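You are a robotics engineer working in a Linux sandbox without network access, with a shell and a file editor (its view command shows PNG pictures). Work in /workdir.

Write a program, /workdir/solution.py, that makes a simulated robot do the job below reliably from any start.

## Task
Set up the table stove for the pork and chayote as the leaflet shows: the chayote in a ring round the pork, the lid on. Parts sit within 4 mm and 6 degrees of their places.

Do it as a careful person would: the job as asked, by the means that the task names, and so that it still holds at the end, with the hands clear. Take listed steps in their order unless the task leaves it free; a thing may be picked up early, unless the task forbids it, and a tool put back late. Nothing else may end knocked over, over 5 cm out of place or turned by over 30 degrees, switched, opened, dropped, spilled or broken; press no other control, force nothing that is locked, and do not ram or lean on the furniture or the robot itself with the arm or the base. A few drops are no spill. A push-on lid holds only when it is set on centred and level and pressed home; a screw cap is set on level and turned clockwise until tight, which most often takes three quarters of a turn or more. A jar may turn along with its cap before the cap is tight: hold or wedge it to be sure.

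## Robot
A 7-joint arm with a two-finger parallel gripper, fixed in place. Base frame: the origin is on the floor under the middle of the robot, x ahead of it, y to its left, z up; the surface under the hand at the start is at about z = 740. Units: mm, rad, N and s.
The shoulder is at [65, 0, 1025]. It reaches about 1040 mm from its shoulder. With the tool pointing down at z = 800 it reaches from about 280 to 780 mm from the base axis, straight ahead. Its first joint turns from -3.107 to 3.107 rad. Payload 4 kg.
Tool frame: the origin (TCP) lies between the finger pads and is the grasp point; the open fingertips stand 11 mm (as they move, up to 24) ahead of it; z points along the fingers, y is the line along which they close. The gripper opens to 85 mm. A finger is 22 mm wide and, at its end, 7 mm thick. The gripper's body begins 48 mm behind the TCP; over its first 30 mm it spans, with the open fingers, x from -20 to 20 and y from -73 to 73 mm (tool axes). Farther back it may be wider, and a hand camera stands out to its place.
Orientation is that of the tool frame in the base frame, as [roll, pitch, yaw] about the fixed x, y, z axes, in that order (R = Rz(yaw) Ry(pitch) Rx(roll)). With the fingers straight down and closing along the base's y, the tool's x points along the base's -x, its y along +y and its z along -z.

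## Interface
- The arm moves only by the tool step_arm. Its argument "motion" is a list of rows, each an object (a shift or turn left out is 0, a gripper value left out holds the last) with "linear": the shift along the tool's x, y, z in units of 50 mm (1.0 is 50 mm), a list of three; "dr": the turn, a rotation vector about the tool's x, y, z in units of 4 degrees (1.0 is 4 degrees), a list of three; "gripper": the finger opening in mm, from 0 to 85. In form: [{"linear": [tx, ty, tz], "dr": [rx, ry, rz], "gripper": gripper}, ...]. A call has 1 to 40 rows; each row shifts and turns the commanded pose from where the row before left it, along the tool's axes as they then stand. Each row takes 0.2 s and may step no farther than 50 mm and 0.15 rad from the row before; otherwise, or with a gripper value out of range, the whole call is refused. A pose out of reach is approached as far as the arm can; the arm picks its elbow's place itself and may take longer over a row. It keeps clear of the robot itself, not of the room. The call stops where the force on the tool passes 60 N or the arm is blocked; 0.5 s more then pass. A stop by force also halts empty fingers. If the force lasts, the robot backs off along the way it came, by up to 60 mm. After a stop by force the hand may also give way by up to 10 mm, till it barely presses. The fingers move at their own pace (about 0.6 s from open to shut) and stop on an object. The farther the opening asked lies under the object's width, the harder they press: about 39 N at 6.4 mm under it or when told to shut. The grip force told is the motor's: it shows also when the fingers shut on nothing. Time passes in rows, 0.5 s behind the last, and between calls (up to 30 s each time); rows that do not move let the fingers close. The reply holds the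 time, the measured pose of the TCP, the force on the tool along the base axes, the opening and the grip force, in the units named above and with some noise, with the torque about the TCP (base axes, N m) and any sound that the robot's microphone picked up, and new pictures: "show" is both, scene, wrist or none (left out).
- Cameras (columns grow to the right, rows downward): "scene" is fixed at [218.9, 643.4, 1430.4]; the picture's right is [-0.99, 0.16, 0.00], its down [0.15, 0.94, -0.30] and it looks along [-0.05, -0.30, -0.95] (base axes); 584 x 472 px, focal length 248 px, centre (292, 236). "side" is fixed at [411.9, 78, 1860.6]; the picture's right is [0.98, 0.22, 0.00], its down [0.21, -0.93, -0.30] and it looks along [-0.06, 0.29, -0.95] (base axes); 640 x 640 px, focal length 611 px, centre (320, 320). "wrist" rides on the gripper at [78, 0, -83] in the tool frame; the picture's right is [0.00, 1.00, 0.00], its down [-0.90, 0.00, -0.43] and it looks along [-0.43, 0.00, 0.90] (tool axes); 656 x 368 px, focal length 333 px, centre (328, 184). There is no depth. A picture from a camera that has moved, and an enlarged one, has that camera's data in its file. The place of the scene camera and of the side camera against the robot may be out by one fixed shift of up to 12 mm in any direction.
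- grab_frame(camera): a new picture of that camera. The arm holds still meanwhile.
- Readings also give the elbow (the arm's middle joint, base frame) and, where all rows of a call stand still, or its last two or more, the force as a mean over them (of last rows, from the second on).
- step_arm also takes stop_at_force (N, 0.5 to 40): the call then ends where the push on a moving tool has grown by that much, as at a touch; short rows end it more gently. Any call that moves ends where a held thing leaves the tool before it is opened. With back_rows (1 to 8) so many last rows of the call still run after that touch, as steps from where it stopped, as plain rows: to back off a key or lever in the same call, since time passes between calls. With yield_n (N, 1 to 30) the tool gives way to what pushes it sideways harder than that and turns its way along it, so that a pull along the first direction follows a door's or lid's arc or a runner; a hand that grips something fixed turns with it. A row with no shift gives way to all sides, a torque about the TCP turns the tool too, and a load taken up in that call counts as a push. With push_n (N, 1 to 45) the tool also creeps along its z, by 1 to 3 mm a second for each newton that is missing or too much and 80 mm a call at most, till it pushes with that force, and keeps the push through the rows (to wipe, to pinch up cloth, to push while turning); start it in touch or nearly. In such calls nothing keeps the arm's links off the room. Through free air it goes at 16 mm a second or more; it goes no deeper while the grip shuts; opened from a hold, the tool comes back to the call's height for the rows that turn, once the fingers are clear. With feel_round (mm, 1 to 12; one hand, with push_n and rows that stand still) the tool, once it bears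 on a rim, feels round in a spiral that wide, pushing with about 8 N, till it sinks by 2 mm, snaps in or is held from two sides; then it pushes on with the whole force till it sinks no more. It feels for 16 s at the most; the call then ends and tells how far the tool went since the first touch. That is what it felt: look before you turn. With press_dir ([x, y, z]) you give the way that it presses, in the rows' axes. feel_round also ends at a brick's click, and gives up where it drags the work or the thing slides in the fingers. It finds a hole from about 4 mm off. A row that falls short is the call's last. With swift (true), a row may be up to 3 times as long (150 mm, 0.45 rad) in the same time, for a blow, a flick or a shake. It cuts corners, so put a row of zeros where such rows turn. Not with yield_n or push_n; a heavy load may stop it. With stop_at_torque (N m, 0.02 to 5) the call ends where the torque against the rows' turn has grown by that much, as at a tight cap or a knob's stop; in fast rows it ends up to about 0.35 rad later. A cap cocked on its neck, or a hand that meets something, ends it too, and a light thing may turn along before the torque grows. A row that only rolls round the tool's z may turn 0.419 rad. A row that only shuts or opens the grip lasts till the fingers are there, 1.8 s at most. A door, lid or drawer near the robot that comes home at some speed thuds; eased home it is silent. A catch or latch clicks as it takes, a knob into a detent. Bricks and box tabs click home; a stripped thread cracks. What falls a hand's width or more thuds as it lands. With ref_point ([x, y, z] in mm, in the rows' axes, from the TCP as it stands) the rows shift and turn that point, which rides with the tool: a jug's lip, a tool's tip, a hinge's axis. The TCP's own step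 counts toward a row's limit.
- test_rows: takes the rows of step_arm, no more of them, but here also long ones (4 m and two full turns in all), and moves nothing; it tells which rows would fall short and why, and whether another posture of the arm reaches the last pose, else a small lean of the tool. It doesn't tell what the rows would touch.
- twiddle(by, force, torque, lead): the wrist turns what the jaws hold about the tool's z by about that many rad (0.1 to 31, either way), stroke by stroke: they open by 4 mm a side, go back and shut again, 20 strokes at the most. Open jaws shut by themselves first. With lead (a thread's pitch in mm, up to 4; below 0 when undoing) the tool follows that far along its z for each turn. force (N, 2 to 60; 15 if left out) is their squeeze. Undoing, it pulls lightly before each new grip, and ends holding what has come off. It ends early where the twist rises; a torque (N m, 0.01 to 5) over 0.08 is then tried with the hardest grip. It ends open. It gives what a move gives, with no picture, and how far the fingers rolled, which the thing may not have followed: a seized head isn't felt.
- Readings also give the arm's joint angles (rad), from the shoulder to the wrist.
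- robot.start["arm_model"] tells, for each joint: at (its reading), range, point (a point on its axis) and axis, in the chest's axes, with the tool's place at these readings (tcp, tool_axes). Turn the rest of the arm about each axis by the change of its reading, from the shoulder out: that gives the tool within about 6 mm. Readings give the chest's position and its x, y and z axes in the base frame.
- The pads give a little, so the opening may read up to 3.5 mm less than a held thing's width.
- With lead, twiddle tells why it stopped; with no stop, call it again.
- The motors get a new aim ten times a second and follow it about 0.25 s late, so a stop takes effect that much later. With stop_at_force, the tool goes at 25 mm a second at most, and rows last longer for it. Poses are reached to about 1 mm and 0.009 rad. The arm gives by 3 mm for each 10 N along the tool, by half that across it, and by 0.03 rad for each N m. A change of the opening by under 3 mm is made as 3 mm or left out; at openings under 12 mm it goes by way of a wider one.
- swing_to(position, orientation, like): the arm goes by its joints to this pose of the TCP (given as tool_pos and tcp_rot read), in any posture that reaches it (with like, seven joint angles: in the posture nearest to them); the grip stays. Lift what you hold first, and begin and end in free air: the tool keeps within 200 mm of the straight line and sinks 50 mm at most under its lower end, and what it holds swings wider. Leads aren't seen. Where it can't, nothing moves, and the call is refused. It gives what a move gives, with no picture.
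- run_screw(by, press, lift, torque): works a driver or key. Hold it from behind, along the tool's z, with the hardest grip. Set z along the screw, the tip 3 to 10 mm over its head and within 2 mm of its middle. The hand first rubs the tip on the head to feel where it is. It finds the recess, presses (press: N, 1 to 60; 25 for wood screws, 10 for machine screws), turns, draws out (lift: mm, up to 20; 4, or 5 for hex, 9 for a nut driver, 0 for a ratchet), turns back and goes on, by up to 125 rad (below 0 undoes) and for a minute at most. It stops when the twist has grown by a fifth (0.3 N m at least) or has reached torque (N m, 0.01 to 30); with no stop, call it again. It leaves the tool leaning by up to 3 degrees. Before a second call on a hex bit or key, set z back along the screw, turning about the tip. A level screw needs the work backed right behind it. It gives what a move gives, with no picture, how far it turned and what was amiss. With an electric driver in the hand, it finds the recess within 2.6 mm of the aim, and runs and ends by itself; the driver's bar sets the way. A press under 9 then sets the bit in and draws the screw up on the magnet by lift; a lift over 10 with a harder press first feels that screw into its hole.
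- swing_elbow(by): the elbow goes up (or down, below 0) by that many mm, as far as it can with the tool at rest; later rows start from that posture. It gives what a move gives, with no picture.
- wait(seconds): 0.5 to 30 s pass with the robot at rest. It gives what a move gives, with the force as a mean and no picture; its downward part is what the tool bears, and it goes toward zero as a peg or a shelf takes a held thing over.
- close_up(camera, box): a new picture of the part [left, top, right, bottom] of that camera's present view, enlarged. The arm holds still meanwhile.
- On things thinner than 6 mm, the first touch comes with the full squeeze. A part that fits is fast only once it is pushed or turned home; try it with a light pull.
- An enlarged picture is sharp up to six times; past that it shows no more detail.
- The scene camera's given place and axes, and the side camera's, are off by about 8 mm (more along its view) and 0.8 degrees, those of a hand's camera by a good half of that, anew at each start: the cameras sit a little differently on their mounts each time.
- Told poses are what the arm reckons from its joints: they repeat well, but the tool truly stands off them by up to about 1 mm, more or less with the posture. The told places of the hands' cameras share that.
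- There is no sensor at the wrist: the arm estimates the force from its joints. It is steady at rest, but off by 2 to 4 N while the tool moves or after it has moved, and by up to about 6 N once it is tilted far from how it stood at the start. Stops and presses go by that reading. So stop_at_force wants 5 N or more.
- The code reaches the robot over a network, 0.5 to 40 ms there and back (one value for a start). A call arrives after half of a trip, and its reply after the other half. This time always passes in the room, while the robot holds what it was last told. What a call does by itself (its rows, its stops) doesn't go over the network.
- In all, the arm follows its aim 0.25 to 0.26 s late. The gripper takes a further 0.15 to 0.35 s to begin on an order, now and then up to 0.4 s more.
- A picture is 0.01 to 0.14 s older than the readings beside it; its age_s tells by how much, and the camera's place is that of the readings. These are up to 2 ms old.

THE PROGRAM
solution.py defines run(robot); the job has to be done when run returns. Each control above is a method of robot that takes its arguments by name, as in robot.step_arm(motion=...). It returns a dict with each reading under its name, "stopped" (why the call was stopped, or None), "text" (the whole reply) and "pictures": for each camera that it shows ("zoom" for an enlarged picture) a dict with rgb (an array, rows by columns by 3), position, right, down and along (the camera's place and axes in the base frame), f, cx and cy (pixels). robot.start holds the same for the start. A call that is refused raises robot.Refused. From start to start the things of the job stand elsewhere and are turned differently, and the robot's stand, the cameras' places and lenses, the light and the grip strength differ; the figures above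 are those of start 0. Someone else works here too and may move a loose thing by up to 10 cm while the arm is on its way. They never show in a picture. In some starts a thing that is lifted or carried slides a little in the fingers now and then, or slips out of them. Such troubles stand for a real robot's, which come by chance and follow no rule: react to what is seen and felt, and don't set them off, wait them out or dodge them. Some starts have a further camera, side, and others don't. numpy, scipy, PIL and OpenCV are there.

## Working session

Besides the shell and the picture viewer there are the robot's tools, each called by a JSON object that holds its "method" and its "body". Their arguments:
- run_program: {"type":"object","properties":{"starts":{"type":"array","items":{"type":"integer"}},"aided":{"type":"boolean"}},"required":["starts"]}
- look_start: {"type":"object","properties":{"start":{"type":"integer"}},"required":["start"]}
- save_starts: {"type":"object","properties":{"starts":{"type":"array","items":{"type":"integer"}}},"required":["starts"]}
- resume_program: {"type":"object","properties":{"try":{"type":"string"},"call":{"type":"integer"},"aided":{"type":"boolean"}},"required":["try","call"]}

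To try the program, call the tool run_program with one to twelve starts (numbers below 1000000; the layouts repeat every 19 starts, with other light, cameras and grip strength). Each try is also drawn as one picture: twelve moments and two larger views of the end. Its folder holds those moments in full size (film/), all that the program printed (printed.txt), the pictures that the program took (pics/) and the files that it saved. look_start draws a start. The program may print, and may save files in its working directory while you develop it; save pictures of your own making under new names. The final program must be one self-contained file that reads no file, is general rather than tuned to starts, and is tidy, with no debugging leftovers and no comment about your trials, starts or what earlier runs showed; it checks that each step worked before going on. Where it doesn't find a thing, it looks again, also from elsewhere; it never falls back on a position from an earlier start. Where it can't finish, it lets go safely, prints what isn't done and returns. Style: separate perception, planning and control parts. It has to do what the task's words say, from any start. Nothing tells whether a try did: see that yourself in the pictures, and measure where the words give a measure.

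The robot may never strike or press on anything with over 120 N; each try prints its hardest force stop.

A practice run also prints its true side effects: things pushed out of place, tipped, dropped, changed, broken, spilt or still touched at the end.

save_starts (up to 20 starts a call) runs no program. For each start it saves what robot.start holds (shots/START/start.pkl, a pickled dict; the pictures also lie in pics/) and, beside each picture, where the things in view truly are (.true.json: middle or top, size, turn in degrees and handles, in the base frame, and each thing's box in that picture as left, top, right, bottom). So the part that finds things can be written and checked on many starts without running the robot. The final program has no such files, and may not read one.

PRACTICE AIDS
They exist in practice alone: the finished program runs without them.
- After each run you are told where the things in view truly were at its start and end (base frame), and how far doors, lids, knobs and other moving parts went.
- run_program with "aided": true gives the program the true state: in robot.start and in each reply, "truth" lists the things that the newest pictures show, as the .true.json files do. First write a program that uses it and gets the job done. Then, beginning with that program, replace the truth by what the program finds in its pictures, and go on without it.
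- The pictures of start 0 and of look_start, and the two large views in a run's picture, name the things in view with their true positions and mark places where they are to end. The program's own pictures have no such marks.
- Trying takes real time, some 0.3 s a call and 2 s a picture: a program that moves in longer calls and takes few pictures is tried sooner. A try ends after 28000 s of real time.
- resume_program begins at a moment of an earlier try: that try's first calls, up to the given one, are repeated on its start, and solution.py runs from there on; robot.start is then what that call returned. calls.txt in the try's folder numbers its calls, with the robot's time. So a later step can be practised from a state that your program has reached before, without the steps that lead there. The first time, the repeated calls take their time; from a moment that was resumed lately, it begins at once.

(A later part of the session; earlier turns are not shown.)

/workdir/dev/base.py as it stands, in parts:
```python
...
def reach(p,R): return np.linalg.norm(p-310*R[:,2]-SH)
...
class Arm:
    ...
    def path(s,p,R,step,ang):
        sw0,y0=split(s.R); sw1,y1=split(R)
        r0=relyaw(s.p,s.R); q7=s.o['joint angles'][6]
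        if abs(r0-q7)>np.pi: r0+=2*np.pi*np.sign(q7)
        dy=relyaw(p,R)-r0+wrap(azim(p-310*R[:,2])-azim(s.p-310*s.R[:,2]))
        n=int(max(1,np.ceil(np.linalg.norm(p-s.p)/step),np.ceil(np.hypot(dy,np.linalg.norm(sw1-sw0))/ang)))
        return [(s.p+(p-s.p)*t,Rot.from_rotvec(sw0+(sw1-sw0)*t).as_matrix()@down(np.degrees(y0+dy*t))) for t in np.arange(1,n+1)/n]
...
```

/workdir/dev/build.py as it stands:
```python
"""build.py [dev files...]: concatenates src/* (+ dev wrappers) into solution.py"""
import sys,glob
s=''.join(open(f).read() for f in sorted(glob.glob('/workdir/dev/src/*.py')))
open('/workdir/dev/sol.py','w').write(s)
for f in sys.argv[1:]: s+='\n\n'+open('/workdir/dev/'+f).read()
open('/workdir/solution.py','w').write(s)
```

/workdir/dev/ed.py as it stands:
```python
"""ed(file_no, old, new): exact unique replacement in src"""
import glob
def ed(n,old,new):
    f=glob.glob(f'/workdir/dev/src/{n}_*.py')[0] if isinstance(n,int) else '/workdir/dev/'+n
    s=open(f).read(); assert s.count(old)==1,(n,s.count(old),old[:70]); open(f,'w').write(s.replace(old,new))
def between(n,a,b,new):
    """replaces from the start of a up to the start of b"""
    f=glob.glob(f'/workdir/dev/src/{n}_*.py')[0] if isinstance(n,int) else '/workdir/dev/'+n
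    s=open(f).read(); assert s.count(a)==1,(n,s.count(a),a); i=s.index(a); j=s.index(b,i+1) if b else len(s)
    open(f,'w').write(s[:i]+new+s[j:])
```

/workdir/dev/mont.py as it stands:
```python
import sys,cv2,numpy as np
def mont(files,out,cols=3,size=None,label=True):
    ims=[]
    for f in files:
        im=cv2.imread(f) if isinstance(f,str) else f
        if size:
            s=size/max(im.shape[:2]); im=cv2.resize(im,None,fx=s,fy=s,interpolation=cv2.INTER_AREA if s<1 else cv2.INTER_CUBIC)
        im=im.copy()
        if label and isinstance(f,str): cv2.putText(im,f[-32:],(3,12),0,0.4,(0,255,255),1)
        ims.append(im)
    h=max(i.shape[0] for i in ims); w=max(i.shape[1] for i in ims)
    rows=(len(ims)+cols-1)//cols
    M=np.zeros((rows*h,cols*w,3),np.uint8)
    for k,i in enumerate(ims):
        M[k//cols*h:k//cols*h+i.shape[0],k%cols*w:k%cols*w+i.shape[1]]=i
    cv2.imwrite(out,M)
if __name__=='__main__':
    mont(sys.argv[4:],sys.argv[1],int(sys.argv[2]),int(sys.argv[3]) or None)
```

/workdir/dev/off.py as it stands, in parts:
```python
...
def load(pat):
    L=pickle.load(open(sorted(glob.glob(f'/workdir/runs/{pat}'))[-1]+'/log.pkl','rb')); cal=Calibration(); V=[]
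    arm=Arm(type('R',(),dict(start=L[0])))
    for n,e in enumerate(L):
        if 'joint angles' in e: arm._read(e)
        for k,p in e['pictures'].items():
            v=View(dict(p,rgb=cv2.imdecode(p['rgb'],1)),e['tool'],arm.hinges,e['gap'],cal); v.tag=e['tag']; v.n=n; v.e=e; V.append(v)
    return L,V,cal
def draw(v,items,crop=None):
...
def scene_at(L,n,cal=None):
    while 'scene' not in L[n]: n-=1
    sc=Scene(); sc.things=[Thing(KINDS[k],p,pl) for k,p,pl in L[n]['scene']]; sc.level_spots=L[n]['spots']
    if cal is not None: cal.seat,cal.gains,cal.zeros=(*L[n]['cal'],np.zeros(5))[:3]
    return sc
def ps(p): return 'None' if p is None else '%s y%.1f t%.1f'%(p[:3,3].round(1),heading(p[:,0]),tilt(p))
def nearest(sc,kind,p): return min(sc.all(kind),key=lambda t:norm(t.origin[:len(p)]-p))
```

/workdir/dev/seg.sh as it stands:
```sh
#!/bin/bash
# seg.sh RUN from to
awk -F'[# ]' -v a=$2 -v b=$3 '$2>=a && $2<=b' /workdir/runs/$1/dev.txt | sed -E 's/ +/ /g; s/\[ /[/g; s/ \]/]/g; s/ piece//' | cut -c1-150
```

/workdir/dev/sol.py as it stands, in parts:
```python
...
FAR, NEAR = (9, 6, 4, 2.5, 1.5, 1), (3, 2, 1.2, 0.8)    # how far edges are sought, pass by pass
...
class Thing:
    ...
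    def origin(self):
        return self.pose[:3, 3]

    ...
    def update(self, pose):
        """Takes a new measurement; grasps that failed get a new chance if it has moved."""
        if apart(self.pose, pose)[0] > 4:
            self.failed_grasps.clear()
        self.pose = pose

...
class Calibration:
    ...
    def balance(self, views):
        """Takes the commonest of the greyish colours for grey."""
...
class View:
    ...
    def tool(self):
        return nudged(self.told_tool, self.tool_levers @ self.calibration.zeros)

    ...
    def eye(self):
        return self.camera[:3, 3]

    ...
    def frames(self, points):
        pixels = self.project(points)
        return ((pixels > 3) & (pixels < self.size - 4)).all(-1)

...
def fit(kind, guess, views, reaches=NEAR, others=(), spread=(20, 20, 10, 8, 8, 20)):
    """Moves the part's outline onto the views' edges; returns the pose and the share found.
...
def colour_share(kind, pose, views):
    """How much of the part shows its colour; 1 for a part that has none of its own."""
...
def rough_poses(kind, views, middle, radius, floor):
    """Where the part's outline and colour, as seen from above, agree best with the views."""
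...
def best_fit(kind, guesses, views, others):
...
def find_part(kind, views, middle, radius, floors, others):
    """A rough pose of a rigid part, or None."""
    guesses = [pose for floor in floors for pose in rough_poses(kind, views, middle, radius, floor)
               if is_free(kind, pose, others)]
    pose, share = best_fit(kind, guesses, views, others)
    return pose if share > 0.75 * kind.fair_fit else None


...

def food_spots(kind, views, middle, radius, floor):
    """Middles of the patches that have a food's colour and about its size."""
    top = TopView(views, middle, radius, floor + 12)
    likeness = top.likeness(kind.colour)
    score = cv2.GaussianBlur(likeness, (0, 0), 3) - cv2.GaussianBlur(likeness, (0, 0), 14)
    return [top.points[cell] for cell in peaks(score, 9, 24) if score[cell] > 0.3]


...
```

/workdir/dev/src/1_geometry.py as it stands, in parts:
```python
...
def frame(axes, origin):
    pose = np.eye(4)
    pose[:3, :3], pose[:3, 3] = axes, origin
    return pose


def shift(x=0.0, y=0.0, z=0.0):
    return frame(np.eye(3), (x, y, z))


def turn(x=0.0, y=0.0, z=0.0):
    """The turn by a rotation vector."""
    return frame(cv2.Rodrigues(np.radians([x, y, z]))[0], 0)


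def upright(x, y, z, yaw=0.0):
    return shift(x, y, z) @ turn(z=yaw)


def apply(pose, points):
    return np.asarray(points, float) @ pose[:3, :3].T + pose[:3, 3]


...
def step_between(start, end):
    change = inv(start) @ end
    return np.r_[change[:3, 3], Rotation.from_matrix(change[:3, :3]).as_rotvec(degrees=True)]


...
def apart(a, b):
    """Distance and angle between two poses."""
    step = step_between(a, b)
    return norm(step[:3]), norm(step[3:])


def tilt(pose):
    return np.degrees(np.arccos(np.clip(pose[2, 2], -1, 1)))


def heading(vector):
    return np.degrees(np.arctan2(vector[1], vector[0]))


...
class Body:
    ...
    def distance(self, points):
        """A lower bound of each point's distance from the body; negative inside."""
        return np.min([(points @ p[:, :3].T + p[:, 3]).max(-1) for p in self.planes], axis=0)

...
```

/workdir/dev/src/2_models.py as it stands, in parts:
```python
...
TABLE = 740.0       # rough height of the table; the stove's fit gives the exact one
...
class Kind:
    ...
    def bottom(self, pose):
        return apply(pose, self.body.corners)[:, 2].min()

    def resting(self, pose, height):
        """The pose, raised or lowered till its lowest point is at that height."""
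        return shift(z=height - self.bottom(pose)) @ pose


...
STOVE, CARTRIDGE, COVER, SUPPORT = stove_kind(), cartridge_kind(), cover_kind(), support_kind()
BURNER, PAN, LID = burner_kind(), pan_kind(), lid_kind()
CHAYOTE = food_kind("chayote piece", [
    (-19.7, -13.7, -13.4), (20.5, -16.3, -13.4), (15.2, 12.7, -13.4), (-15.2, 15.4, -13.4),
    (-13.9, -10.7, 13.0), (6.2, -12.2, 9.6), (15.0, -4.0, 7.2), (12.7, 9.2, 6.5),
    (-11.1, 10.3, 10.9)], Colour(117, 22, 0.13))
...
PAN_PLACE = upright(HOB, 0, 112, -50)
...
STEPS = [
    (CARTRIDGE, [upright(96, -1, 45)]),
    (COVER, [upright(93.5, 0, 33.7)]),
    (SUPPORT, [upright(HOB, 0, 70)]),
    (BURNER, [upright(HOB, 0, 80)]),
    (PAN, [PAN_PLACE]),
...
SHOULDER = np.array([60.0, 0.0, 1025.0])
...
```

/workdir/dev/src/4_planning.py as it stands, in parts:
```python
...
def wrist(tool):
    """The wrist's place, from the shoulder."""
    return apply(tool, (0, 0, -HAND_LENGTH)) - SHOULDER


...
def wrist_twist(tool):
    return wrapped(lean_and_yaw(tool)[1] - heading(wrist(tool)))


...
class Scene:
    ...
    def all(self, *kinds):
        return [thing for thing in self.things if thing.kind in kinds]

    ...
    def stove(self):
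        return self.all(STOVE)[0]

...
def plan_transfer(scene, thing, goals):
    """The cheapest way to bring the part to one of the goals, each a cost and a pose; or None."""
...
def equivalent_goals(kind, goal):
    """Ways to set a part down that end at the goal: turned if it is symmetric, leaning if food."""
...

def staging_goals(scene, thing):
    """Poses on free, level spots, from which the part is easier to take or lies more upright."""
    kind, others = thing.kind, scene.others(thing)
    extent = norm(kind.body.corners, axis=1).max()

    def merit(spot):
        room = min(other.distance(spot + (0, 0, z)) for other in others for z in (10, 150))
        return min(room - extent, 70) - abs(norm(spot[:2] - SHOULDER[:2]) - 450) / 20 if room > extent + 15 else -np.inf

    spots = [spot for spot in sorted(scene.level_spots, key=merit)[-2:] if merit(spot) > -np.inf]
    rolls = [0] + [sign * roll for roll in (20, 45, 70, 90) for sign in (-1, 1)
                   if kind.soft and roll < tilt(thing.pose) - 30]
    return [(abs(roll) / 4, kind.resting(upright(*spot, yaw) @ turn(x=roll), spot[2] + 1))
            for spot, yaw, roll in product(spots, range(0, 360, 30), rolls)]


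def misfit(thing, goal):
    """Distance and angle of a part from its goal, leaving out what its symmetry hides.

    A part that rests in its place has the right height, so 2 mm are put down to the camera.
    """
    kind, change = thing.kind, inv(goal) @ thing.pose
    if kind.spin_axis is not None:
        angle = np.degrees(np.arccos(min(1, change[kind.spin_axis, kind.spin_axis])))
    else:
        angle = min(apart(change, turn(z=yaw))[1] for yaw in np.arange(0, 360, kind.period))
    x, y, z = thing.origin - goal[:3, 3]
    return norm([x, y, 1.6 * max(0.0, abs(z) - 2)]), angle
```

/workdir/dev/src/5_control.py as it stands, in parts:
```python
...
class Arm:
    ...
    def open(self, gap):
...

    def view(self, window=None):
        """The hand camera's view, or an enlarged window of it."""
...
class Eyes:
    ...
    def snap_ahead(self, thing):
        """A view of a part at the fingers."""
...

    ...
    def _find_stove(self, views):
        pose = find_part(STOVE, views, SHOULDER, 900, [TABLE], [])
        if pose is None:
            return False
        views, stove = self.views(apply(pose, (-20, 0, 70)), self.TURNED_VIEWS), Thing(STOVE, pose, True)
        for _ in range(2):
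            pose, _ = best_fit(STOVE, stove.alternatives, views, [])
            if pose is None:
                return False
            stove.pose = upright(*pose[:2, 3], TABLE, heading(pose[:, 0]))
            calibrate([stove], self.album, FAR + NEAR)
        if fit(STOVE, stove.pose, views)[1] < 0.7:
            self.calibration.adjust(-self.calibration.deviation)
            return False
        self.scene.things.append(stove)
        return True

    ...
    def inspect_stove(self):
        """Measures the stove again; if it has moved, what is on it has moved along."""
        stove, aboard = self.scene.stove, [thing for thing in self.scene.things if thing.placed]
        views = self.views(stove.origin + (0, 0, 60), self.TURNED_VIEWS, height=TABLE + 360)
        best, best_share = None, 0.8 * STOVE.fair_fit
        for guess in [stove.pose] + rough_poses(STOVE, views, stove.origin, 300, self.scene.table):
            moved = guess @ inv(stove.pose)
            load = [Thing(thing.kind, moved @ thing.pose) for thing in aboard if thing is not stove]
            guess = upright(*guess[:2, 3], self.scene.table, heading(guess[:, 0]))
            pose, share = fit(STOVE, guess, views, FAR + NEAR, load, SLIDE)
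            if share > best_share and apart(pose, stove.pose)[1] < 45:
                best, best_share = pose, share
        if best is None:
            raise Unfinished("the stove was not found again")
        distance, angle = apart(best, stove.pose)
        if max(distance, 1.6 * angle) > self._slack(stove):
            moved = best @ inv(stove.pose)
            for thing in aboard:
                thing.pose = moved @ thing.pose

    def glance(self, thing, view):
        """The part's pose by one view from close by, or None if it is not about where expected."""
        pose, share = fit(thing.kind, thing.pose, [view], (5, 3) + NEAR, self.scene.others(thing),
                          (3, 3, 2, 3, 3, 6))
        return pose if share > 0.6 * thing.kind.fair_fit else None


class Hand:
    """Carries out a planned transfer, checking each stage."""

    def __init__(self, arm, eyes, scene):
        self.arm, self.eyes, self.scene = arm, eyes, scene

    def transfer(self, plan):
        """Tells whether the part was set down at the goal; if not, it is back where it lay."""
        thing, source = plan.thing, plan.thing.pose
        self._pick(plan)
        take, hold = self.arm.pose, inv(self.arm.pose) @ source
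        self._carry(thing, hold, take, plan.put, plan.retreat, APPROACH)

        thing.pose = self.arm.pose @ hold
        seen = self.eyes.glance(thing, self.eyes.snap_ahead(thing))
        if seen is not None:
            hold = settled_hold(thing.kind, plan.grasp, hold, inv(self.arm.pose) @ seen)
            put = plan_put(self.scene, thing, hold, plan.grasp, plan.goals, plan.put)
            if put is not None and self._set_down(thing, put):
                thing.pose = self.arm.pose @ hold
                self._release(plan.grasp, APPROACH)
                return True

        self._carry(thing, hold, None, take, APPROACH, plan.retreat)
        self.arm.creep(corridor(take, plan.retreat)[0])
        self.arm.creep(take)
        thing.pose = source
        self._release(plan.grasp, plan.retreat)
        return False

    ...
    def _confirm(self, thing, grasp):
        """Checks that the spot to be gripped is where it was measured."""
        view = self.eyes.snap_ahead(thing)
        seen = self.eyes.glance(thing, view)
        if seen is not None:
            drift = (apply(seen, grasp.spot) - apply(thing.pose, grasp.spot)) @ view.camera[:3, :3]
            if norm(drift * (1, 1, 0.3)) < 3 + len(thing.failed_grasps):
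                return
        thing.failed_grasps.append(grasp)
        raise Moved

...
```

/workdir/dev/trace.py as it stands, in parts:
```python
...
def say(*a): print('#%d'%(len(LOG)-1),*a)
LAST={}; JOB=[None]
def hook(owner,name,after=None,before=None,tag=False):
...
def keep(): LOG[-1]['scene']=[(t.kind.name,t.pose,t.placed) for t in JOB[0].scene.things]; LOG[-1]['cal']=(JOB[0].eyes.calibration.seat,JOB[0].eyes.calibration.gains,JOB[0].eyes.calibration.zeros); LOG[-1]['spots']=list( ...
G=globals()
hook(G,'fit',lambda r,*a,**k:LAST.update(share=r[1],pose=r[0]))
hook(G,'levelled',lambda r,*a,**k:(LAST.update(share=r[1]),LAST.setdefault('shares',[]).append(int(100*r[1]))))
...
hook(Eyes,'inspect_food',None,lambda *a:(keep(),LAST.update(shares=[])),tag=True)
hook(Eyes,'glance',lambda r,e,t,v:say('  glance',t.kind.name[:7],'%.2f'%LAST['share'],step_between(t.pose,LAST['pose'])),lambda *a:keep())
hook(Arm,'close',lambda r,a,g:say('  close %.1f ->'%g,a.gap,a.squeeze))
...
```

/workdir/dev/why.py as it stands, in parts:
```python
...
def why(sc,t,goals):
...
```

```bash
cd /workdir/dev; grep -h "find_part stove" ../runs/01[5-7]*/dev.txt | cut -c1-70; cat > t3.py <<'E'
from off import *
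L,V,cal=load('016_start15'); tv=[v for v in V if v.tag=='_find_stove']; sw=[v for v in V if v.tag=='sweep' and v.n<tv[0].n]; cal.balance(sw); print(len(sw))
for g in rough_poses(STOVE,sw,SHOULDER,900,TABLE):
    p,s=fit(STOVE,g,sw,FAR); print(ps(p),'%.2f %.2f'%(s,colour_share(STOVE,p,sw)),['%.2f'%fit(STOVE,p,[v],FAR)[1] for v in sw if v.frames(p[:3,3])])
E
python t3.py
```

```text
#25   find_part stove 0.59 [547.7 224.4 739. ] y-89.5 t1.1 ERR [-2.5 -
#26   find_part stove 0.43 [429.9 674.1 740.6] y46.1 t1.1 ERR [14.4 78
#26   find_part stove 0.43 [429.7 674.  740.4] y46.0 t1.0 ERR [14.2 78
#25   find_part stove 0.38 [570.2  47.8 733.9] y-92.4 t1.1 ERR [ 9.7 -
#25   find_part stove 0.55 [582.7 256.2 742.4] y-89.4 t1.1 ERR [4.4 4.
#26   find_part stove 0.72 [429.7 577.1 740.6] y-38.8 t0.4 ERR [-4.6  
#26   find_part stove 0.67 [346.6 517.8 740. ] y-37.2 t0.9 ERR [ 1.3  
#27   find_part stove 0.51 [437.6 642.7 744.4] y48.3 t0.8 ERR [ 8.4 70
#25   find_part stove 0.50 [558.   51.  744.6] y-91.8 t0.5 ERR [-2.4  
#26   find_part stove 0.47 [584.7 253.5 732.5] y-90.3 t2.0 ERR [ 5.3  
#27   find_part stove 0.52 [317.6 552.8 736.5] y-42.3 t1.6 ERR [-4.5 -
#27   find_part stove 0.66 [462.7 528.9 746.6] y-49.9 t0.3 ERR [ 0.3 -
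12
[570.4  48.  732.7] y-92.5 t1.3 0.37 0.90 ['0.91', '0.99', '0.97', '0.93', '0.81', '0.80', '0.89', '0.89', '0.91', '0.87']
[573.2 147.8 734.3] y88.5 t0.8 0.36 0.72 ['0.92', '0.85', '0.77', '0.58', '0.23', '0.55', '0.81', '0.79', '0.83', '0.56']
[623.1  95.9 735. ] y-2.1 t1.3 0.35 0.76 ['0.23', '0.73', '0.84', '0.81', '0.75', '0.87', '0.85']
[521.9 100.  732.8] y178.5 t0.9 0.35 0.67 ['0.86', '0.85', '0.76', '0.68', '0.45', '0.70', '0.66', '0.73', '0.63']
[514.7  -4.7 739.8] y178.3 t5.3 0.19 0.52 ['0.56', '0.45', '0.34', '0.27', '0.15', '0.12', '0.21', '0.30', '0.32', '0.33']
[ 421.9 -446.3  733.9] y-179.5 t0.9 0.18 0.37 ['0.29', '0.22', '0.18', '0.17']
```

```bash
cd /workdir/dev; cat > /tmp/e.py <<'E'
import sys; sys.path.insert(0,'/workdir/dev')
from ed import *
ed(5,'pose = find_part(STOVE, views, SHOULDER, 900, [TABLE], [])','pose, _ = best_fit(STOVE, rough_poses(STOVE, views, SHOULDER, 900, TABLE), views, [])')
between(4,'def staging_goals','def misfit','''def staging_spots(scene, thing):
    """Free, level spots within easy reach."""
    others, extent = scene.others(thing), norm(thing.kind.body.corners, axis=1).max()

    def room(spot):
        return min(other.distance(spot + (0, 0, z)) for other in others for z in (10, 150)) - extent

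    def merit(spot):
        return min(room(spot), 70) - abs(norm(spot[:2] - SHOULDER[:2]) - 450) / 20

    spots = sorted((spot for spot in scene.level_spots if room(spot) > 15), key=merit)[-3:]
    if not thing.kind.soft and not thing.placed:
        spots.append(np.r_[thing.origin[:2], thing.origin[2] + thing.kind.bottom(np.eye(4))])
    return spots


def staging_goals(scene, thing):
    """Poses from which the part is easier to take: elsewhere, turned, or more upright."""
    kind, yaws = thing.kind, range(-180, 180, 30)
    if kind is PAN:
        return [(abs(yaw) / 8, scene.stove.pose @ PAN_PLACE @ turn(z=yaw))
                for yaw in range(-45, 136, 15) if abs(yaw) > 15]
    goals = []
    for spot, yaw in product(staging_spots(scene, thing), yaws):
        turns = [(0, turn(z=yaw))]
        if kind.soft and tilt(thing.pose) > 60:
            turns += [(roll / 4, turn(z=yaw) @ turn(x=sign * roll)) for roll in (20, 40, 90)
                      for sign in (-1, 1) if roll < tilt(thing.pose) - 30]
            turns.append((25, turn(z=yaw) @ frame(thing.pose[:3, :3], 0)))
        for cost, orientation in turns:
            pose = kind.resting(shift(*spot) @ orientation, spot[2] + 1)
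            outward = apply(turn(z=-heading(spot - SHOULDER)), pose[:3, 2])[0]
            if np.greater(apart(pose, thing.pose), (30, 45)).any():
                goals.append((cost + 6 * abs(outward), pose))
    return goals


''')
E
python /tmp/e.py; python build.py logwrap.py trace.py
cat > t3.py <<'E'
from why import *
def show(p): print(None if p is None else ('cost %.1f'%p.cost,'w %.0f'%p.grasp.width,[(round(wrist_twist(x)),round(norm(wrist(x))),round(180-tilt(x))) for x in (p.take,p.put)],ps(p.put@inv(p.grasp.pose))))
def chain(sc,t,goal):
    for _ in range(5):
        t0=time.time(); p=plan_transfer(sc,t,equivalent_goals(t.kind,goal)); show(p)
        if p: return
        p=plan_transfer(sc,t,staging_goals(sc,t)); print('  stage %.0fs'%(time.time()-t0),end=' '); show(p)
        if not p: return
        t.pose=p.put@inv(p.grasp.pose)
        if tilt(t.pose)<50: t.pose=t.kind.resting(upright(*t.origin,heading(t.pose[:,0])),t.kind.bottom(t.pose))
if __name__=='__main__':
    L,V,cal=load('017_start34'); sc=scene_at(L,467,cal); t=nearest(sc,CHAYOTE,(246,-93)); chain(sc,t,sc.stove.pose@dict(STEPS)[CHAYOTE][7])
    L,V,cal=load('017_start35'); sc=scene_at(L,213,cal); t=sc.all(PAN)[0]; chain(sc,t,sc.stove.pose@PAN_PLACE)
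    L,V,cal=load('017_start5'); sc=scene_at(L,250,cal); t=sc.all(CARTRIDGE)[0]; chain(sc,t,sc.stove.pose@dict(STEPS)[CARTRIDGE][0]); why(sc,t,equivalent_goals(t.kind,sc.stove.pose@dict(STEPS)[CARTRIDGE][0]))
E
cp t3.py chain.py; python chain.py; ./seg.sh 017_start7 150 200; ./seg.sh 017_start10 112 135
```

```text
None
  stage 0s ('cost 44.2', 'w 35', [(11, 258, 10), (-77, 311, 10)], '[304.5 104.4 765.6] y-153.7 t96.1')
None
  stage 0s ('cost 23.2', 'w 32', [(-128, 376, 51), (32, 482, 45)], '[312.1 178.6 765.6] y0.0 t0.0')
('cost 5.9', 'w 25', [(-43, 335, 5), (-107, 538, 11)], '[495.8 102.7 873.5] y-91.6 t6.0')
None
  stage 0s ('cost 12.5', 'w 4', [(-116, 701, 11), (39, 681, 11)], '[577.5 300.8 852.9] y-169.7 t0.0')
('cost 3.0', 'w 4', [(-8, 630, 9), (23, 553, 9)], '[577.5 300.8 852.9] y-139.7 t0.0')
('cost 5.8', 'w 67', [(-39, 703, 6), (-7, 576, 7)], '[391.8 492.7 786.5] y-42.3 t0.0')
gas cartridge [173.9 714.4 782.9] y-47.5 t0.7 148 {'strain': 704, 'take': 336, 'p_crowd': 55, 'p_strain': 4, 'ok': 6}
#170 !! set_down FAILED [0.6 -2.5 9.4] 13.9 44.0 [-3.2, -3.0, -0.7]
#177 !! put back
#189 !! stove [460.4 531.7 741.4] y-51.3 t0.0
#196 inspect cartridge cover [71] [671.8 6.7 748.1] y-143.2 t4.8 ERR [1.4 0.6 -0.] yaw -0.2 tilt 5/5
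#196 TRANSFER cartridge cover cost 0.6/0.0 w 14.0 open 38 lean 5/0 reach 638/661 [19. 0. 77.2] 55.0
#200 glance cartrid 0.96 [0.6 0.5 0.9 -0.1 -0.1 -0.]
#116 inspect cartridge cover [62] [561.2 40.7 748.9] y-43.1 t0.0 ERR [-0.8 0.7 -1.1] yaw -0.1 tilt 0/0
#116 TRANSFER cartridge cover cost 0.1/0.0 w 14.0 open 38 lean 0/0 reach 528/595 [19. 0. 77.2] 55.0
#120 glance cartrid 0.95 [0.3 -0.2 0.9 -0.2 -0.1 0.]
#122 !! transfer raised Blocked() stopped in row 3: the force on the tool changed by as much as was asked; the commanded pose now lies on the row's li
```

```bash
cd /workdir/dev; cat > calls.py <<'E'
"""calls.py RUN a b [kind]: raw calls, with the true pose of a thing and of the stove"""
from off import *
import sys
L=pickle.load(open(f'/workdir/runs/{sys.argv[1]}/log.pkl','rb')); last=None
for n in range(int(sys.argv[2]),int(sys.argv[3])+1):
    e=L[n]
    if 'tool_pos' in e:
        p=np.array(e['tool_pos']); print(n,'t%.0f'%e['t'],e['call'][:4],*e['kw'].values() if e['call']=='step_arm' else '',p,'F',e['ft_force'],'g',e['finger_gap'],e['gripper_force'],(e['stopped'] or '')[:30])
    elif len(sys.argv)>4: print(n,'pic',[(t['name'][-6:],t['centre'],t['yaw'],t['tilt']) for t in e.get('truth') or [] if sys.argv[4] in t['name'] and norm(np.array(t['centre'])-e['tool'][:3,3])<(400 if 'piece' not in t['name'] else 90) or t['name']=='table stove'])
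E
./seg.sh 017_start7 108 150; python calls.py 017_start7 122 140 cover; python calls.py 017_start10 119 124 cover
```

```text
#111 stands stove 0.69 [-0. 0.5 0. 0. 0. 0.1]
#111 inspect gas cartridge [74] [525.6 459.1 786.] y-50.0 t0.0 ERR [0.6 1.1 1.] yaw 0.0 tilt 0/1
#111 => misfit 1.5 0.1 [-0.2 1.5 -0.3] ERR [0.6 1.1 1.] yaw 0.0 tilt 0/1 [74] 
#118 inspect cartridge cover [74] [671.2 5.2 748.5] y-143.1 t4.5 ERR [0.7 0.9 0.4] yaw -0.1 tilt 5/5
#118 TRANSFER cartridge cover cost 0.6/0.0 w 14.0 open 38 lean 5/0 reach 636/667 [19. 0. 77.2] 55.0
#122 glance cartrid 0.95 [0.4 0.6 0.6 -0.1 -0.4 -0.]
#124 glance cartrid 0.89 [0.3 -0.2 0.2 0.1 -0.2 -0.1]
#125 close 0.0 -> 13.9 43.9
#128 glance cartrid 0.69 [6.1 -1.2 0.5 -4.4 -3.5 3.]
#128 put change [-5.4 -0.2 0.8 -0. 4.4 2.6] hold ERR [1.2 0.6 9.4] yaw 2.5 tilt 4/0
122 pic [(' stove', [457.0, 526.0, 784.0], -50.0, 0), (' cover', [673.0, 4.0, 780.0], -143.0, 5)]
123 t259 step 15 7.0 [661.5  -7.4 827.2] F [-0.5, -1.2, -2.4] g 38.1 0.2 
124 pic [(' stove', [457.0, 526.0, 784.0], -50.0, 0), (' cover', [673.0, 4.0, 780.0], -143.0, 5)]
125 t260 step 1 [661.6  -7.5 827.4] F [0.0, -1.0, -2.5] g 13.9 43.9 
126 t262 step 7 [664.4  -7.8 882.1] F [-0.2, -1.1, -3.5] g 13.9 43.6 
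127 t268 step 26 [536.4 446.3 907. ] F [0.6, -2.4, -4.9] g 13.9 43.6 
128 pic [(' stove', [457.0, 526.0, 784.0], -50.0, 0), (' cover', [524.0, 461.0, 853.0], -50.0, 0)]
129 t271 step 10 7.0 [533.2 441.4 873.9] F [2.4, -1.7, -3.4] g 13.9 43.8 
130 t273 step 13 8 [532.5 441.5 863.7] F [1.7, -2.8, -1.9] g 13.9 44.3 stopped in row 7: the force on
131 t274 step 9 8 [532.6 441.7 863.7] F [2.2, -3.1, -1.6] g 13.9 43.6 stopped in row 4: the force on
132 t275 step 4 [532.7 440.9 865.6] F [1.6, -4.3, -4.4] g 13.9 43.7 
133 t277 step 10 8 [532.6 441.1 864.1] F [0.4, -1.5, -3.1] g 13.9 43.6 stopped in row 4: the force on
134 t278 step 9 8 [532.6 441.4 863.8] F [0.1, -1.5, -1.8] g 13.9 43.7 stopped in row 4: the force on
135 t280 step 5 [533.1 440.9 866.9] F [-0.2, -5.1, -2.8] g 13.9 43.5 
136 t281 step 11 8 [533.5 441.6 865.6] F [0.3, -4.1, -0.7] g 13.9 43.2 stopped in row 4: the force on
137 t282 step 10 8 [533.4 442.6 865.1] F [-0.7, -3.0, -1.4] g 14.3 44.0 stopped in row 4: the force on
138 t284 step 5 [532.8 441.  867.4] F [2.0, -5.4, -2.3] g 14.3 43.5 
139 t286 step 11 8 [533.  442.4 865.1] F [0.1, -3.4, 0.3] g 14.3 44.3 stopped in row 5: the force on
140 t287 step 10 8 [532.7 442.  864.7] F [0.1, -3.3, 0.3] g 13.9 43.6 stopped in row 4: the force on
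119 t232 step 8 [574.8  27.6 881.2] F [1.4, 1.0, 0.2] g 38.4 0.1 
120 pic [(' stove', [341.0, 505.0, 784.0], -37.0, 0), (' cover', [562.0, 40.0, 782.0], -43.0, 0)]
121 t236 step 15 7.0 [574.   28.  836.8] F [1.1, 2.0, 1.8] g 38.4 0.2 stopped in row 14: the force o
122 t237 step 4 7.0 [574.7  28.2 836.7] F [0.6, 2.6, -0.1] g 38.4 0.4 stopped in row 3: the force on
123 t238 step 6 [574.2  28.1 891.9] F [1.7, 1.8, 0.0] g 38.4 0.1 
124 t240 step 5 [ 574.3   27.9 1030.4] F [2.5, 2.1, 0.0] g 38.0 0.0 
```

```bash
cd /workdir/dev; python calls.py 017_start10 125 131 cover | grep pic; cat > t3.py <<'E'
from off import *
ims=[]
for pat in ('017_start7','017_start10','017_start2','017_start34','017_start35','016_start8','016_start14','016_start16'):
    L,V,cal=load(pat); out=[]
    for v in V:
        if v.tag=='transfer' and L[v.n-1].get('gripper_force',0)>25 and 'scene' in v.e:
            sc=scene_at(L,v.n,cal); t=min([t for t in sc.things[1:] if not t.kind.soft],key=lambda t:t.distance(apply(v.tool,(0,0,15))))
            R=[fit(t.kind,t.pose,[v],r,sc.others(t),(3,3,2,3,3,6)) for r in ((1.5,1,.8),(3,)+NEAR,(5,3)+NEAR)]
            out.append(t.kind.name[-4:]+' '+'/'.join('%.2f'%r[1] for r in R)+' %.1f,%.1f'%apart(t.pose,max(R,key=lambda r:r[1])[0]))
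            if t.kind is COVER and len(ims)<4: ims.append(draw(v,[(t.kind,R[0][0])]))
    print(pat,*out,sep=' | ')
mont(ims,'/tmp/a.png',2,656)
E
python t3.py
```

```text
126 pic [(' stove', [341.0, 505.0, 784.0], -37.0, 0), (' cover', [565.0, 70.0, 782.0], -44.0, 0)]
128 pic [(' stove', [341.0, 505.0, 784.0], -37.0, 0), (' cover', [565.0, 70.0, 782.0], -44.0, 0)]
130 pic [(' stove', [341.0, 505.0, 784.0], -37.0, 0), (' cover', [565.0, 70.0, 782.0], -44.0, 0)]
017_start7 | idge 0.92/0.92/0.92 0.8,0.3 | over 0.49/0.92/0.69 6.7,0.2 | over 0.92/0.93/0.92 1.1,0.5 | port 0.74/0.74/0.74 2.2,0.2 | head 0.90/0.90/0.90 1.0,0.6 | pan 0.84/0.86/0.85 2.3,1.5 | lid 0.79/0.79/0.79 0.9,0.3
017_start10 | idge 0.93/0.93/0.94 0.9,0.1 | over 0.79/0.79/0.79 1.0,0.8 | port 0.71/0.71/0.71 1.3,0.4 | head 0.89/0.89/0.89 1.0,0.2 | pan 0.80/0.88/0.88 1.7,1.5 | pan 0.87/0.88/0.88 0.2,1.3 | lid 0.82/0.82/0.82 1.7,0.2
017_start2 | idge 0.92/0.92/0.92 0.8,0.2 | over 0.58/0.62/0.62 1.1,0.4 | port 0.67/0.67/0.67 0.9,0.2 | head 0.61/0.64/0.67 1.8,9.2 | pan 0.85/0.85/0.85 1.6,1.3 | lid 0.65/0.78/0.78 1.1,2.5
017_start34 | idge 0.94/0.94/0.94 0.5,0.2 | over 0.73/0.72/0.72 0.7,0.8 | head 0.84/0.84/0.84 0.4,0.3
017_start35 | idge 0.91/0.92/0.92 0.7,0.1 | over 0.90/0.91/0.91 3.9,0.7 | port 0.74/0.74/0.74 1.2,0.5 | head 0.82/0.82/0.82 0.6,0.2
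016_start8 | idge 0.95/0.95/0.95 0.4,0.2 | over 0.86/0.86/0.86 2.4,1.0 | port 0.77/0.77/0.77 0.9,0.2 | head 0.82/0.81/0.82 0.8,0.5 | pan 0.76/0.93/0.93 3.1,0.3 | lid 0.79/0.78/0.78 0.2,0.1
016_start14 | idge 0.92/0.92/0.92 1.0,0.2 | over 0.86/0.86/0.86 0.5,0.8 | port 0.72/0.72/0.72 0.9,0.1 | head 0.88/0.90/0.90 0.3,0.3 | pan 0.83/0.87/0.87 2.1,1.7
016_start16 | idge 0.94/0.94/0.94 0.7,0.1 | over 0.89/0.89/0.89 1.8,2.0 | port 0.67/0.68/0.67 0.8,0.4 | head 0.80/0.80/0.80 0.8,0.4 | pan 0.87/0.74/0.82 2.4,0.7 | lid 0.79/0.79/0.79 0.9,0.0
```

View /tmp/a.png

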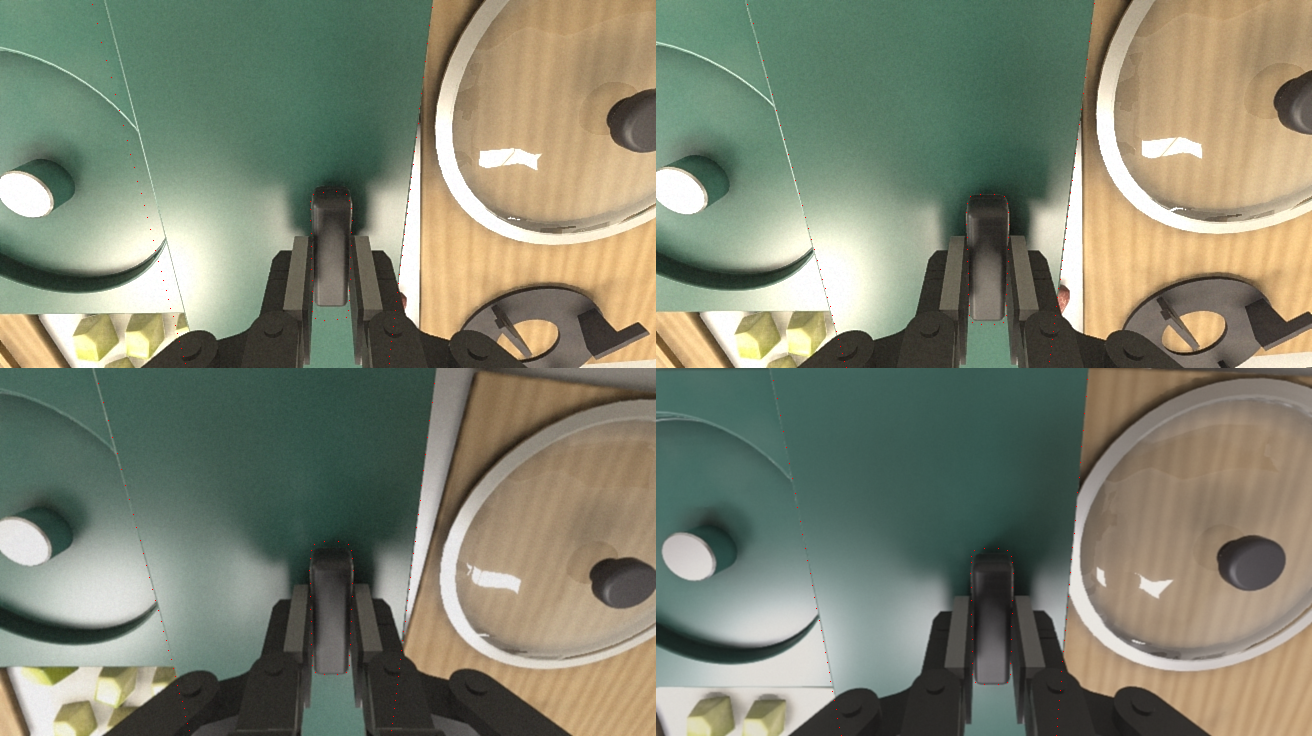

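```bash
cd /workdir/dev; cat > /tmp/e.py <<'E'
import sys; sys.path.insert(0,'/workdir/dev')
from ed import *
between(5,'    def glance(self','class Hand','\n')
ed(5,'''                thing.pose = moved @ thing.pose


class Hand''','''                thing.pose = moved @ thing.pose


class Hand''')
ed(3,'''def food_spots(''','''def glimpse(thing, view, others):
    """The pose of a part at the fingers by one view, or None if it is not about where expected."""
    slides = [(0, 0, 0), (0, 0, -5), (0, 0, -10), 5 * view.tool[:3, 0], -5 * view.tool[:3, 0]]
    tries = [(thing.pose, (1.5, 1, 0.8)), (thing.pose, (5, 3) + NEAR)]
    tries += [(shift(*slide) @ thing.pose, (3,) + NEAR) for slide in slides]
    fits = [fit(thing.kind, guess, [view], reaches, others, (3, 3, 2, 3, 3, 6)) for guess, reaches in tries]
    pose, share = max(fits, key=lambda found: found[1] - np.dot(apart(found[0], thing.pose), (0.015, 0.012)))
    return pose if share > 0.6 * thing.kind.fair_fit else None


def food_spots(''')
ed(5,'seen = self.eyes.glance(thing, self.eyes.snap_ahead(thing))','seen = glimpse(thing, self.eyes.snap_ahead(thing), self.scene.others(thing))')
ed(5,'seen = self.eyes.glance(thing, view)','seen = glimpse(thing, view, self.scene.others(thing))')
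ed('trace.py',"hook(Eyes,'glance',lambda r,e,t,v:say('  glance',t.kind.name[:7],'%.2f'%LAST['share'],step_between(t.pose,LAST['pose'])),lambda *a:keep())",
"hook(G,'glimpse',lambda r,t,v,o:say('!! glimpse none') if r is None else say('  glance',t.kind.name[:7],'%.2f'%[s for p,s in LAST['fits'] if p is r][0],step_between(t.pose,r)),lambda *a:(keep(),LAST.update(fits=[])))")
ed('trace.py',"lambda r,*a,**k:LAST.update(share=r[1],pose=r[0])","lambda r,*a,**k:LAST.update(share=r[1],pose=r[0],fits=LAST.get('fits',[])[-9:]+[r])")
E
python /tmp/e.py; python build.py logwrap.py trace.py; grep -n "chest" ../runs/017_start5/calls.txt | head -2; python -c "
import pickle; print(list(pickle.load(open('/workdir/runs/017_start5/log.pkl','rb'))[0]))"; ls ../runs/017_start5; du -sh ../runs; df -h /workdir | tail -1
```

```text
['stopped', 'text', 't', 'tool_pos', 'tcp_rot', 'ft_force', 'ft_torque', 'finger_gap', 'gripper_force', 'joint angles', 'elbow', 'chest position', 'chest axes', 'truth', 'arm_model', 'tag', 'call', 'kw', 'tool', 'gap', 'pictures']
calls.txt
dev.txt
film
film.png
log.pkl
pics
printed.txt
solution.py
2.5G	../runs
/dev/vda        252G  4.0G   78G   5% /
```

{"method": "run_program", "body": {"starts": [5,34,35,14], "aided": true}}

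```text
start 5: the program ran to its end; ended at 1196 s after 591 calls; force stops 0; side effects: none; picture: runs/018_start5/film.png
truly, at the start (base frame, mm): table stove middle [317.0, 553.0, 784.0], turned -42.0 degrees; gas cartridge middle [174.0, 714.0, 783.0], turned -48.0 degrees; cartridge cover middle [554.0, 64.0, 782.0], turned -53.0 degrees; stove pan support middle [374.0, 158.0, 771.0], turned -10.0 degrees; brass burner head middle [673.0, 153.0, 756.0], turned 112.0 degrees; small deep pan middle [-10.0, 768.0, 781.0], turned -45.0 degrees; raw chayote piece middle [105.0, 498.0, 764.0], turned 45.0 degrees; raw chayote piece middle [60.0, 452.0, 764.0], turned 53.0 degrees; raw chayote piece middle [140.0, 463.0, 764.0], turned 37.0 degrees; raw chayote piece middle [94.0, 418.0, 764.0], turned 45.0 degrees; raw chayote piece middle [174.0, 429.0, 764.0], turned 53.0 degrees; raw chayote piece middle [129.0, 383.0, 764.0], turned 37.0 degrees; raw chayote piece middle [209.0, 394.0, 764.0], turned 45.0 degrees; raw chayote piece middle [163.0, 349.0, 764.0], turned 53.0 degrees; pork collar piece middle [322.0, 343.0, 753.0], turned 134.0 degrees; pork collar piece middle [274.0, 312.0, 759.0], turned -116.0 degrees
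truly, at the end (base frame, mm): table stove middle [317.0, 553.0, 784.0], turned -42.0 degrees; gas cartridge middle [392.0, 494.0, 785.0], turned -42.0 degrees; cartridge cover middle [390.0, 495.0, 806.0], turned -42.0 degrees; stove pan support middle [284.0, 593.0, 831.0], turned 48.0 degrees; brass burner head middle [285.0, 592.0, 828.0], turned -155.0 degrees; small deep pan middle [216.0, 595.0, 883.0], turned -92.0 degrees; raw chayote piece middle [281.0, 658.0, 871.0], turned -178.0 degrees; raw chayote piece middle [350.0, 596.0, 871.0], turned 92.0 degrees; raw chayote piece middle [236.0, 637.0, 871.0], turned -134.0 degrees; raw chayote piece middle [333.0, 548.0, 871.0], turned 46.0 degrees; raw chayote piece middle [288.0, 526.0, 871.0], turned 1.0 degrees; raw chayote piece middle [218.0, 589.0, 871.0], turned -89.0 degrees; raw chayote piece middle [239.0, 543.0, 871.0], turned -44.0 degrees; raw chayote piece middle [328.0, 642.0, 871.0], turned 137.0 degrees; pork collar piece middle [257.0, 598.0, 866.0], turned -103.0 degrees; pork collar piece middle [303.0, 613.0, 866.0], turned 138.0 degrees

start 34: the program ran to its end; ended at 1269 s after 636 calls; force stops 0; side effects: none; picture: runs/018_start34/film.png
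truly, at the start (base frame, mm): table stove middle [553.0, 51.0, 784.0], turned -92.0 degrees; gas cartridge middle [350.0, 312.0, 783.0], turned -92.0 degrees; cartridge cover middle [336.0, -451.0, 780.0], turned 29.0 degrees; stove pan support middle [361.0, -215.0, 771.0], turned -90.0 degrees; brass burner head middle [480.0, -428.0, 758.0], turned 172.0 degrees; small deep pan middle [584.0, 469.0, 781.0], turned 173.0 degrees; raw chayote piece middle [376.0, 178.0, 764.0], turned 0.0 degrees; raw chayote piece middle [312.0, 178.0, 764.0], turned 8.0 degrees; raw chayote piece middle [376.0, 129.0, 764.0], turned -8.0 degrees; raw chayote piece middle [246.0, -93.0, 753.0], turned -94.0 degrees; raw chayote piece middle [376.0, 80.0, 764.0], turned 8.0 degrees; raw chayote piece middle [304.0, 104.0, 764.0], turned 112.0 degrees; raw chayote piece middle [376.0, 31.0, 764.0], turned 0.0 degrees; raw chayote piece middle [265.0, 35.0, 759.0], turned -83.0 degrees; pork collar piece middle [376.0, -18.0, 759.0], turned -8.0 degrees; pork collar piece middle [312.0, -18.0, 759.0], turned 0.0 degrees
truly, at the end (base frame, mm): table stove middle [553.0, 51.0, 784.0], turned -92.0 degrees; gas cartridge middle [556.0, -45.0, 785.0], turned -92.0 degrees; cartridge cover middle [558.0, -43.0, 806.0], turned -92.0 degrees; stove pan support middle [562.0, 100.0, 831.0], turned -2.0 degrees; brass burner head middle [562.0, 100.0, 828.0], turned -142.0 degrees; small deep pan middle [521.0, 154.0, 883.0], turned -142.0 degrees; raw chayote piece middle [565.0, 168.0, 871.0], turned 177.0 degrees; raw chayote piece middle [612.0, 146.0, 871.0], turned 132.0 degrees; raw chayote piece middle [562.0, 33.0, 871.0], turned -2.0 degrees; raw chayote piece middle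 [496.0, 102.0, 871.0], turned -93.0 degrees; raw chayote piece middle [516.0, 151.0, 871.0], turned -137.0 degrees; raw chayote piece middle [609.0, 51.0, 871.0], turned 43.0 degrees; raw chayote piece middle [631.0, 100.0, 871.0], turned 88.0 degrees; raw chayote piece middle [513.0, 54.0, 871.0], turned -48.0 degrees; pork collar piece middle [590.0, 100.0, 866.0], turned 88.0 degrees; pork collar piece middle [549.0, 76.0, 866.0], turned -32.0 degrees

start 35: the program ran to its end; ended at 1301 s after 646 calls; force stops 0; side effects: none; picture: runs/018_start35/film.png
truly, at the start (base frame, mm): table stove middle [571.0, 251.0, 784.0], turned -90.0 degrees; gas cartridge middle [358.0, 524.0, 783.0], turned -91.0 degrees; cartridge cover middle [399.0, -245.0, 782.0], turned -92.0 degrees; stove pan support middle [291.0, -29.0, 771.0], turned -96.0 degrees; brass burner head middle [564.0, -245.0, 758.0], turned -10.0 degrees; small deep pan middle [637.0, 640.0, 781.0], turned 79.0 degrees; raw chayote piece middle [381.0, 374.0, 764.0], turned 3.0 degrees; raw chayote piece middle [318.0, 381.0, 764.0], turned -161.0 degrees; raw chayote piece middle [384.0, 325.0, 764.0], turned -5.0 degrees; raw chayote piece middle [320.0, 322.0, 764.0], turned 3.0 degrees; raw chayote piece middle [386.0, 276.0, 764.0], turned 11.0 degrees; raw chayote piece middle [322.0, 273.0, 764.0], turned -5.0 degrees; raw chayote piece middle [389.0, 228.0, 764.0], turned 3.0 degrees; raw chayote piece middle [332.0, 183.0, 764.0], turned -85.0 degrees; pork collar piece middle [391.0, 179.0, 759.0], turned -5.0 degrees; pork collar piece middle [310.0, 124.0, 759.0], turned 61.0 degrees
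truly, at the end (base frame, mm): table stove middle [571.0, 251.0, 784.0], turned -90.0 degrees; gas cartridge middle [578.0, 155.0, 785.0], turned -90.0 degrees; cartridge cover middle [579.0, 158.0, 806.0], turned -90.0 degrees; stove pan support middle [578.0, 301.0, 831.0], turned 90.0 degrees; brass burner head middle [578.0, 301.0, 828.0], turned 21.0 degrees; small deep pan middle [534.0, 352.0, 883.0], turned -140.0 degrees; raw chayote piece middle [577.0, 234.0, 871.0], turned -1.0 degrees; raw chayote piece middle [624.0, 347.0, 871.0], turned 134.0 degrees; raw chayote piece middle [530.0, 347.0, 871.0], turned -137.0 degrees; raw chayote piece middle [625.0, 253.0, 871.0], turned 43.0 degrees; raw chayote piece middle [531.0, 253.0, 871.0], turned -47.0 degrees; raw chayote piece middle [577.0, 367.0, 871.0], turned 178.0 degrees; raw chayote piece middle [512.0, 300.0, 871.0], turned -91.0 degrees; raw chayote piece middle [644.0, 301.0, 871.0], turned 89.0 degrees; pork collar piece middle [605.0, 300.0, 866.0], turned 89.0 degrees; pork collar piece middle [564.0, 324.0, 866.0], turned -151.0 degrees

start 14: the program ran to its end; ended at 1228 s after 639 calls; force stops 0; side effects: none; picture: runs/018_start14/film.png
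truly, at the start (base frame, mm): table stove middle [420.0, 590.0, 784.0], turned -45.0 degrees; gas cartridge middle [113.0, 614.0, 783.0], turned -43.0 degrees; cartridge cover middle [595.0, 76.0, 780.0], turned -157.0 degrees; stove pan support middle [478.0, 245.0, 771.0], turned -45.0 degrees; brass burner head middle [747.0, 255.0, 758.0], turned 42.0 degrees; small deep pan middle [85.0, 802.0, 781.0], turned -43.0 degrees; raw chayote piece middle [211.0, 533.0, 764.0], turned 45.0 degrees; raw chayote piece middle [166.0, 488.0, 764.0], turned 53.0 degrees; raw chayote piece middle [246.0, 499.0, 764.0], turned 37.0 degrees; raw chayote piece middle [200.0, 453.0, 764.0], turned 45.0 degrees; raw chayote piece middle [280.0, 464.0, 764.0], turned 53.0 degrees; raw chayote piece middle [254.0, 406.0, 764.0], turned -38.0 degrees; raw chayote piece middle [315.0, 429.0, 764.0], turned 45.0 degrees; raw chayote piece middle [346.0, 263.0, 759.0], turned 48.0 degrees; pork collar piece middle [349.0, 394.0, 759.0], turned 37.0 degrees; pork collar piece middle [268.0, 327.0, 755.0], turned 43.0 degrees
truly, at the end (base frame, mm): table stove middle [420.0, 590.0, 784.0], turned -45.0 degrees; gas cartridge middle [493.0, 528.0, 785.0], turned -45.0 degrees; cartridge cover middle [492.0, 530.0, 806.0], turned -45.0 degrees; stove pan support middle [391.0, 630.0, 831.0], turned 45.0 degrees; brass burner head middle [390.0, 630.0, 828.0], turned 72.0 degrees; small deep pan middle [323.0, 635.0, 883.0], turned -95.0 degrees; raw chayote piece middle [344.0, 676.0, 871.0], turned -137.0 degrees; raw chayote piece middle [438.0, 678.0, 871.0], turned 135.0 degrees; raw chayote piece middle [324.0, 628.0, 871.0], turned -87.0 degrees; raw chayote piece middle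 [457.0, 631.0, 871.0], turned 87.0 degrees; raw chayote piece middle [391.0, 562.0, 871.0], turned 1.0 degrees; raw chayote piece middle [391.0, 696.0, 871.0], turned 177.0 degrees; raw chayote piece middle [438.0, 583.0, 871.0], turned 43.0 degrees; raw chayote piece middle [343.0, 581.0, 871.0], turned -45.0 degrees; pork collar piece middle [364.0, 636.0, 866.0], turned -107.0 degrees; pork collar piece middle [399.0, 603.0, 866.0], turned 15.0 degrees
```

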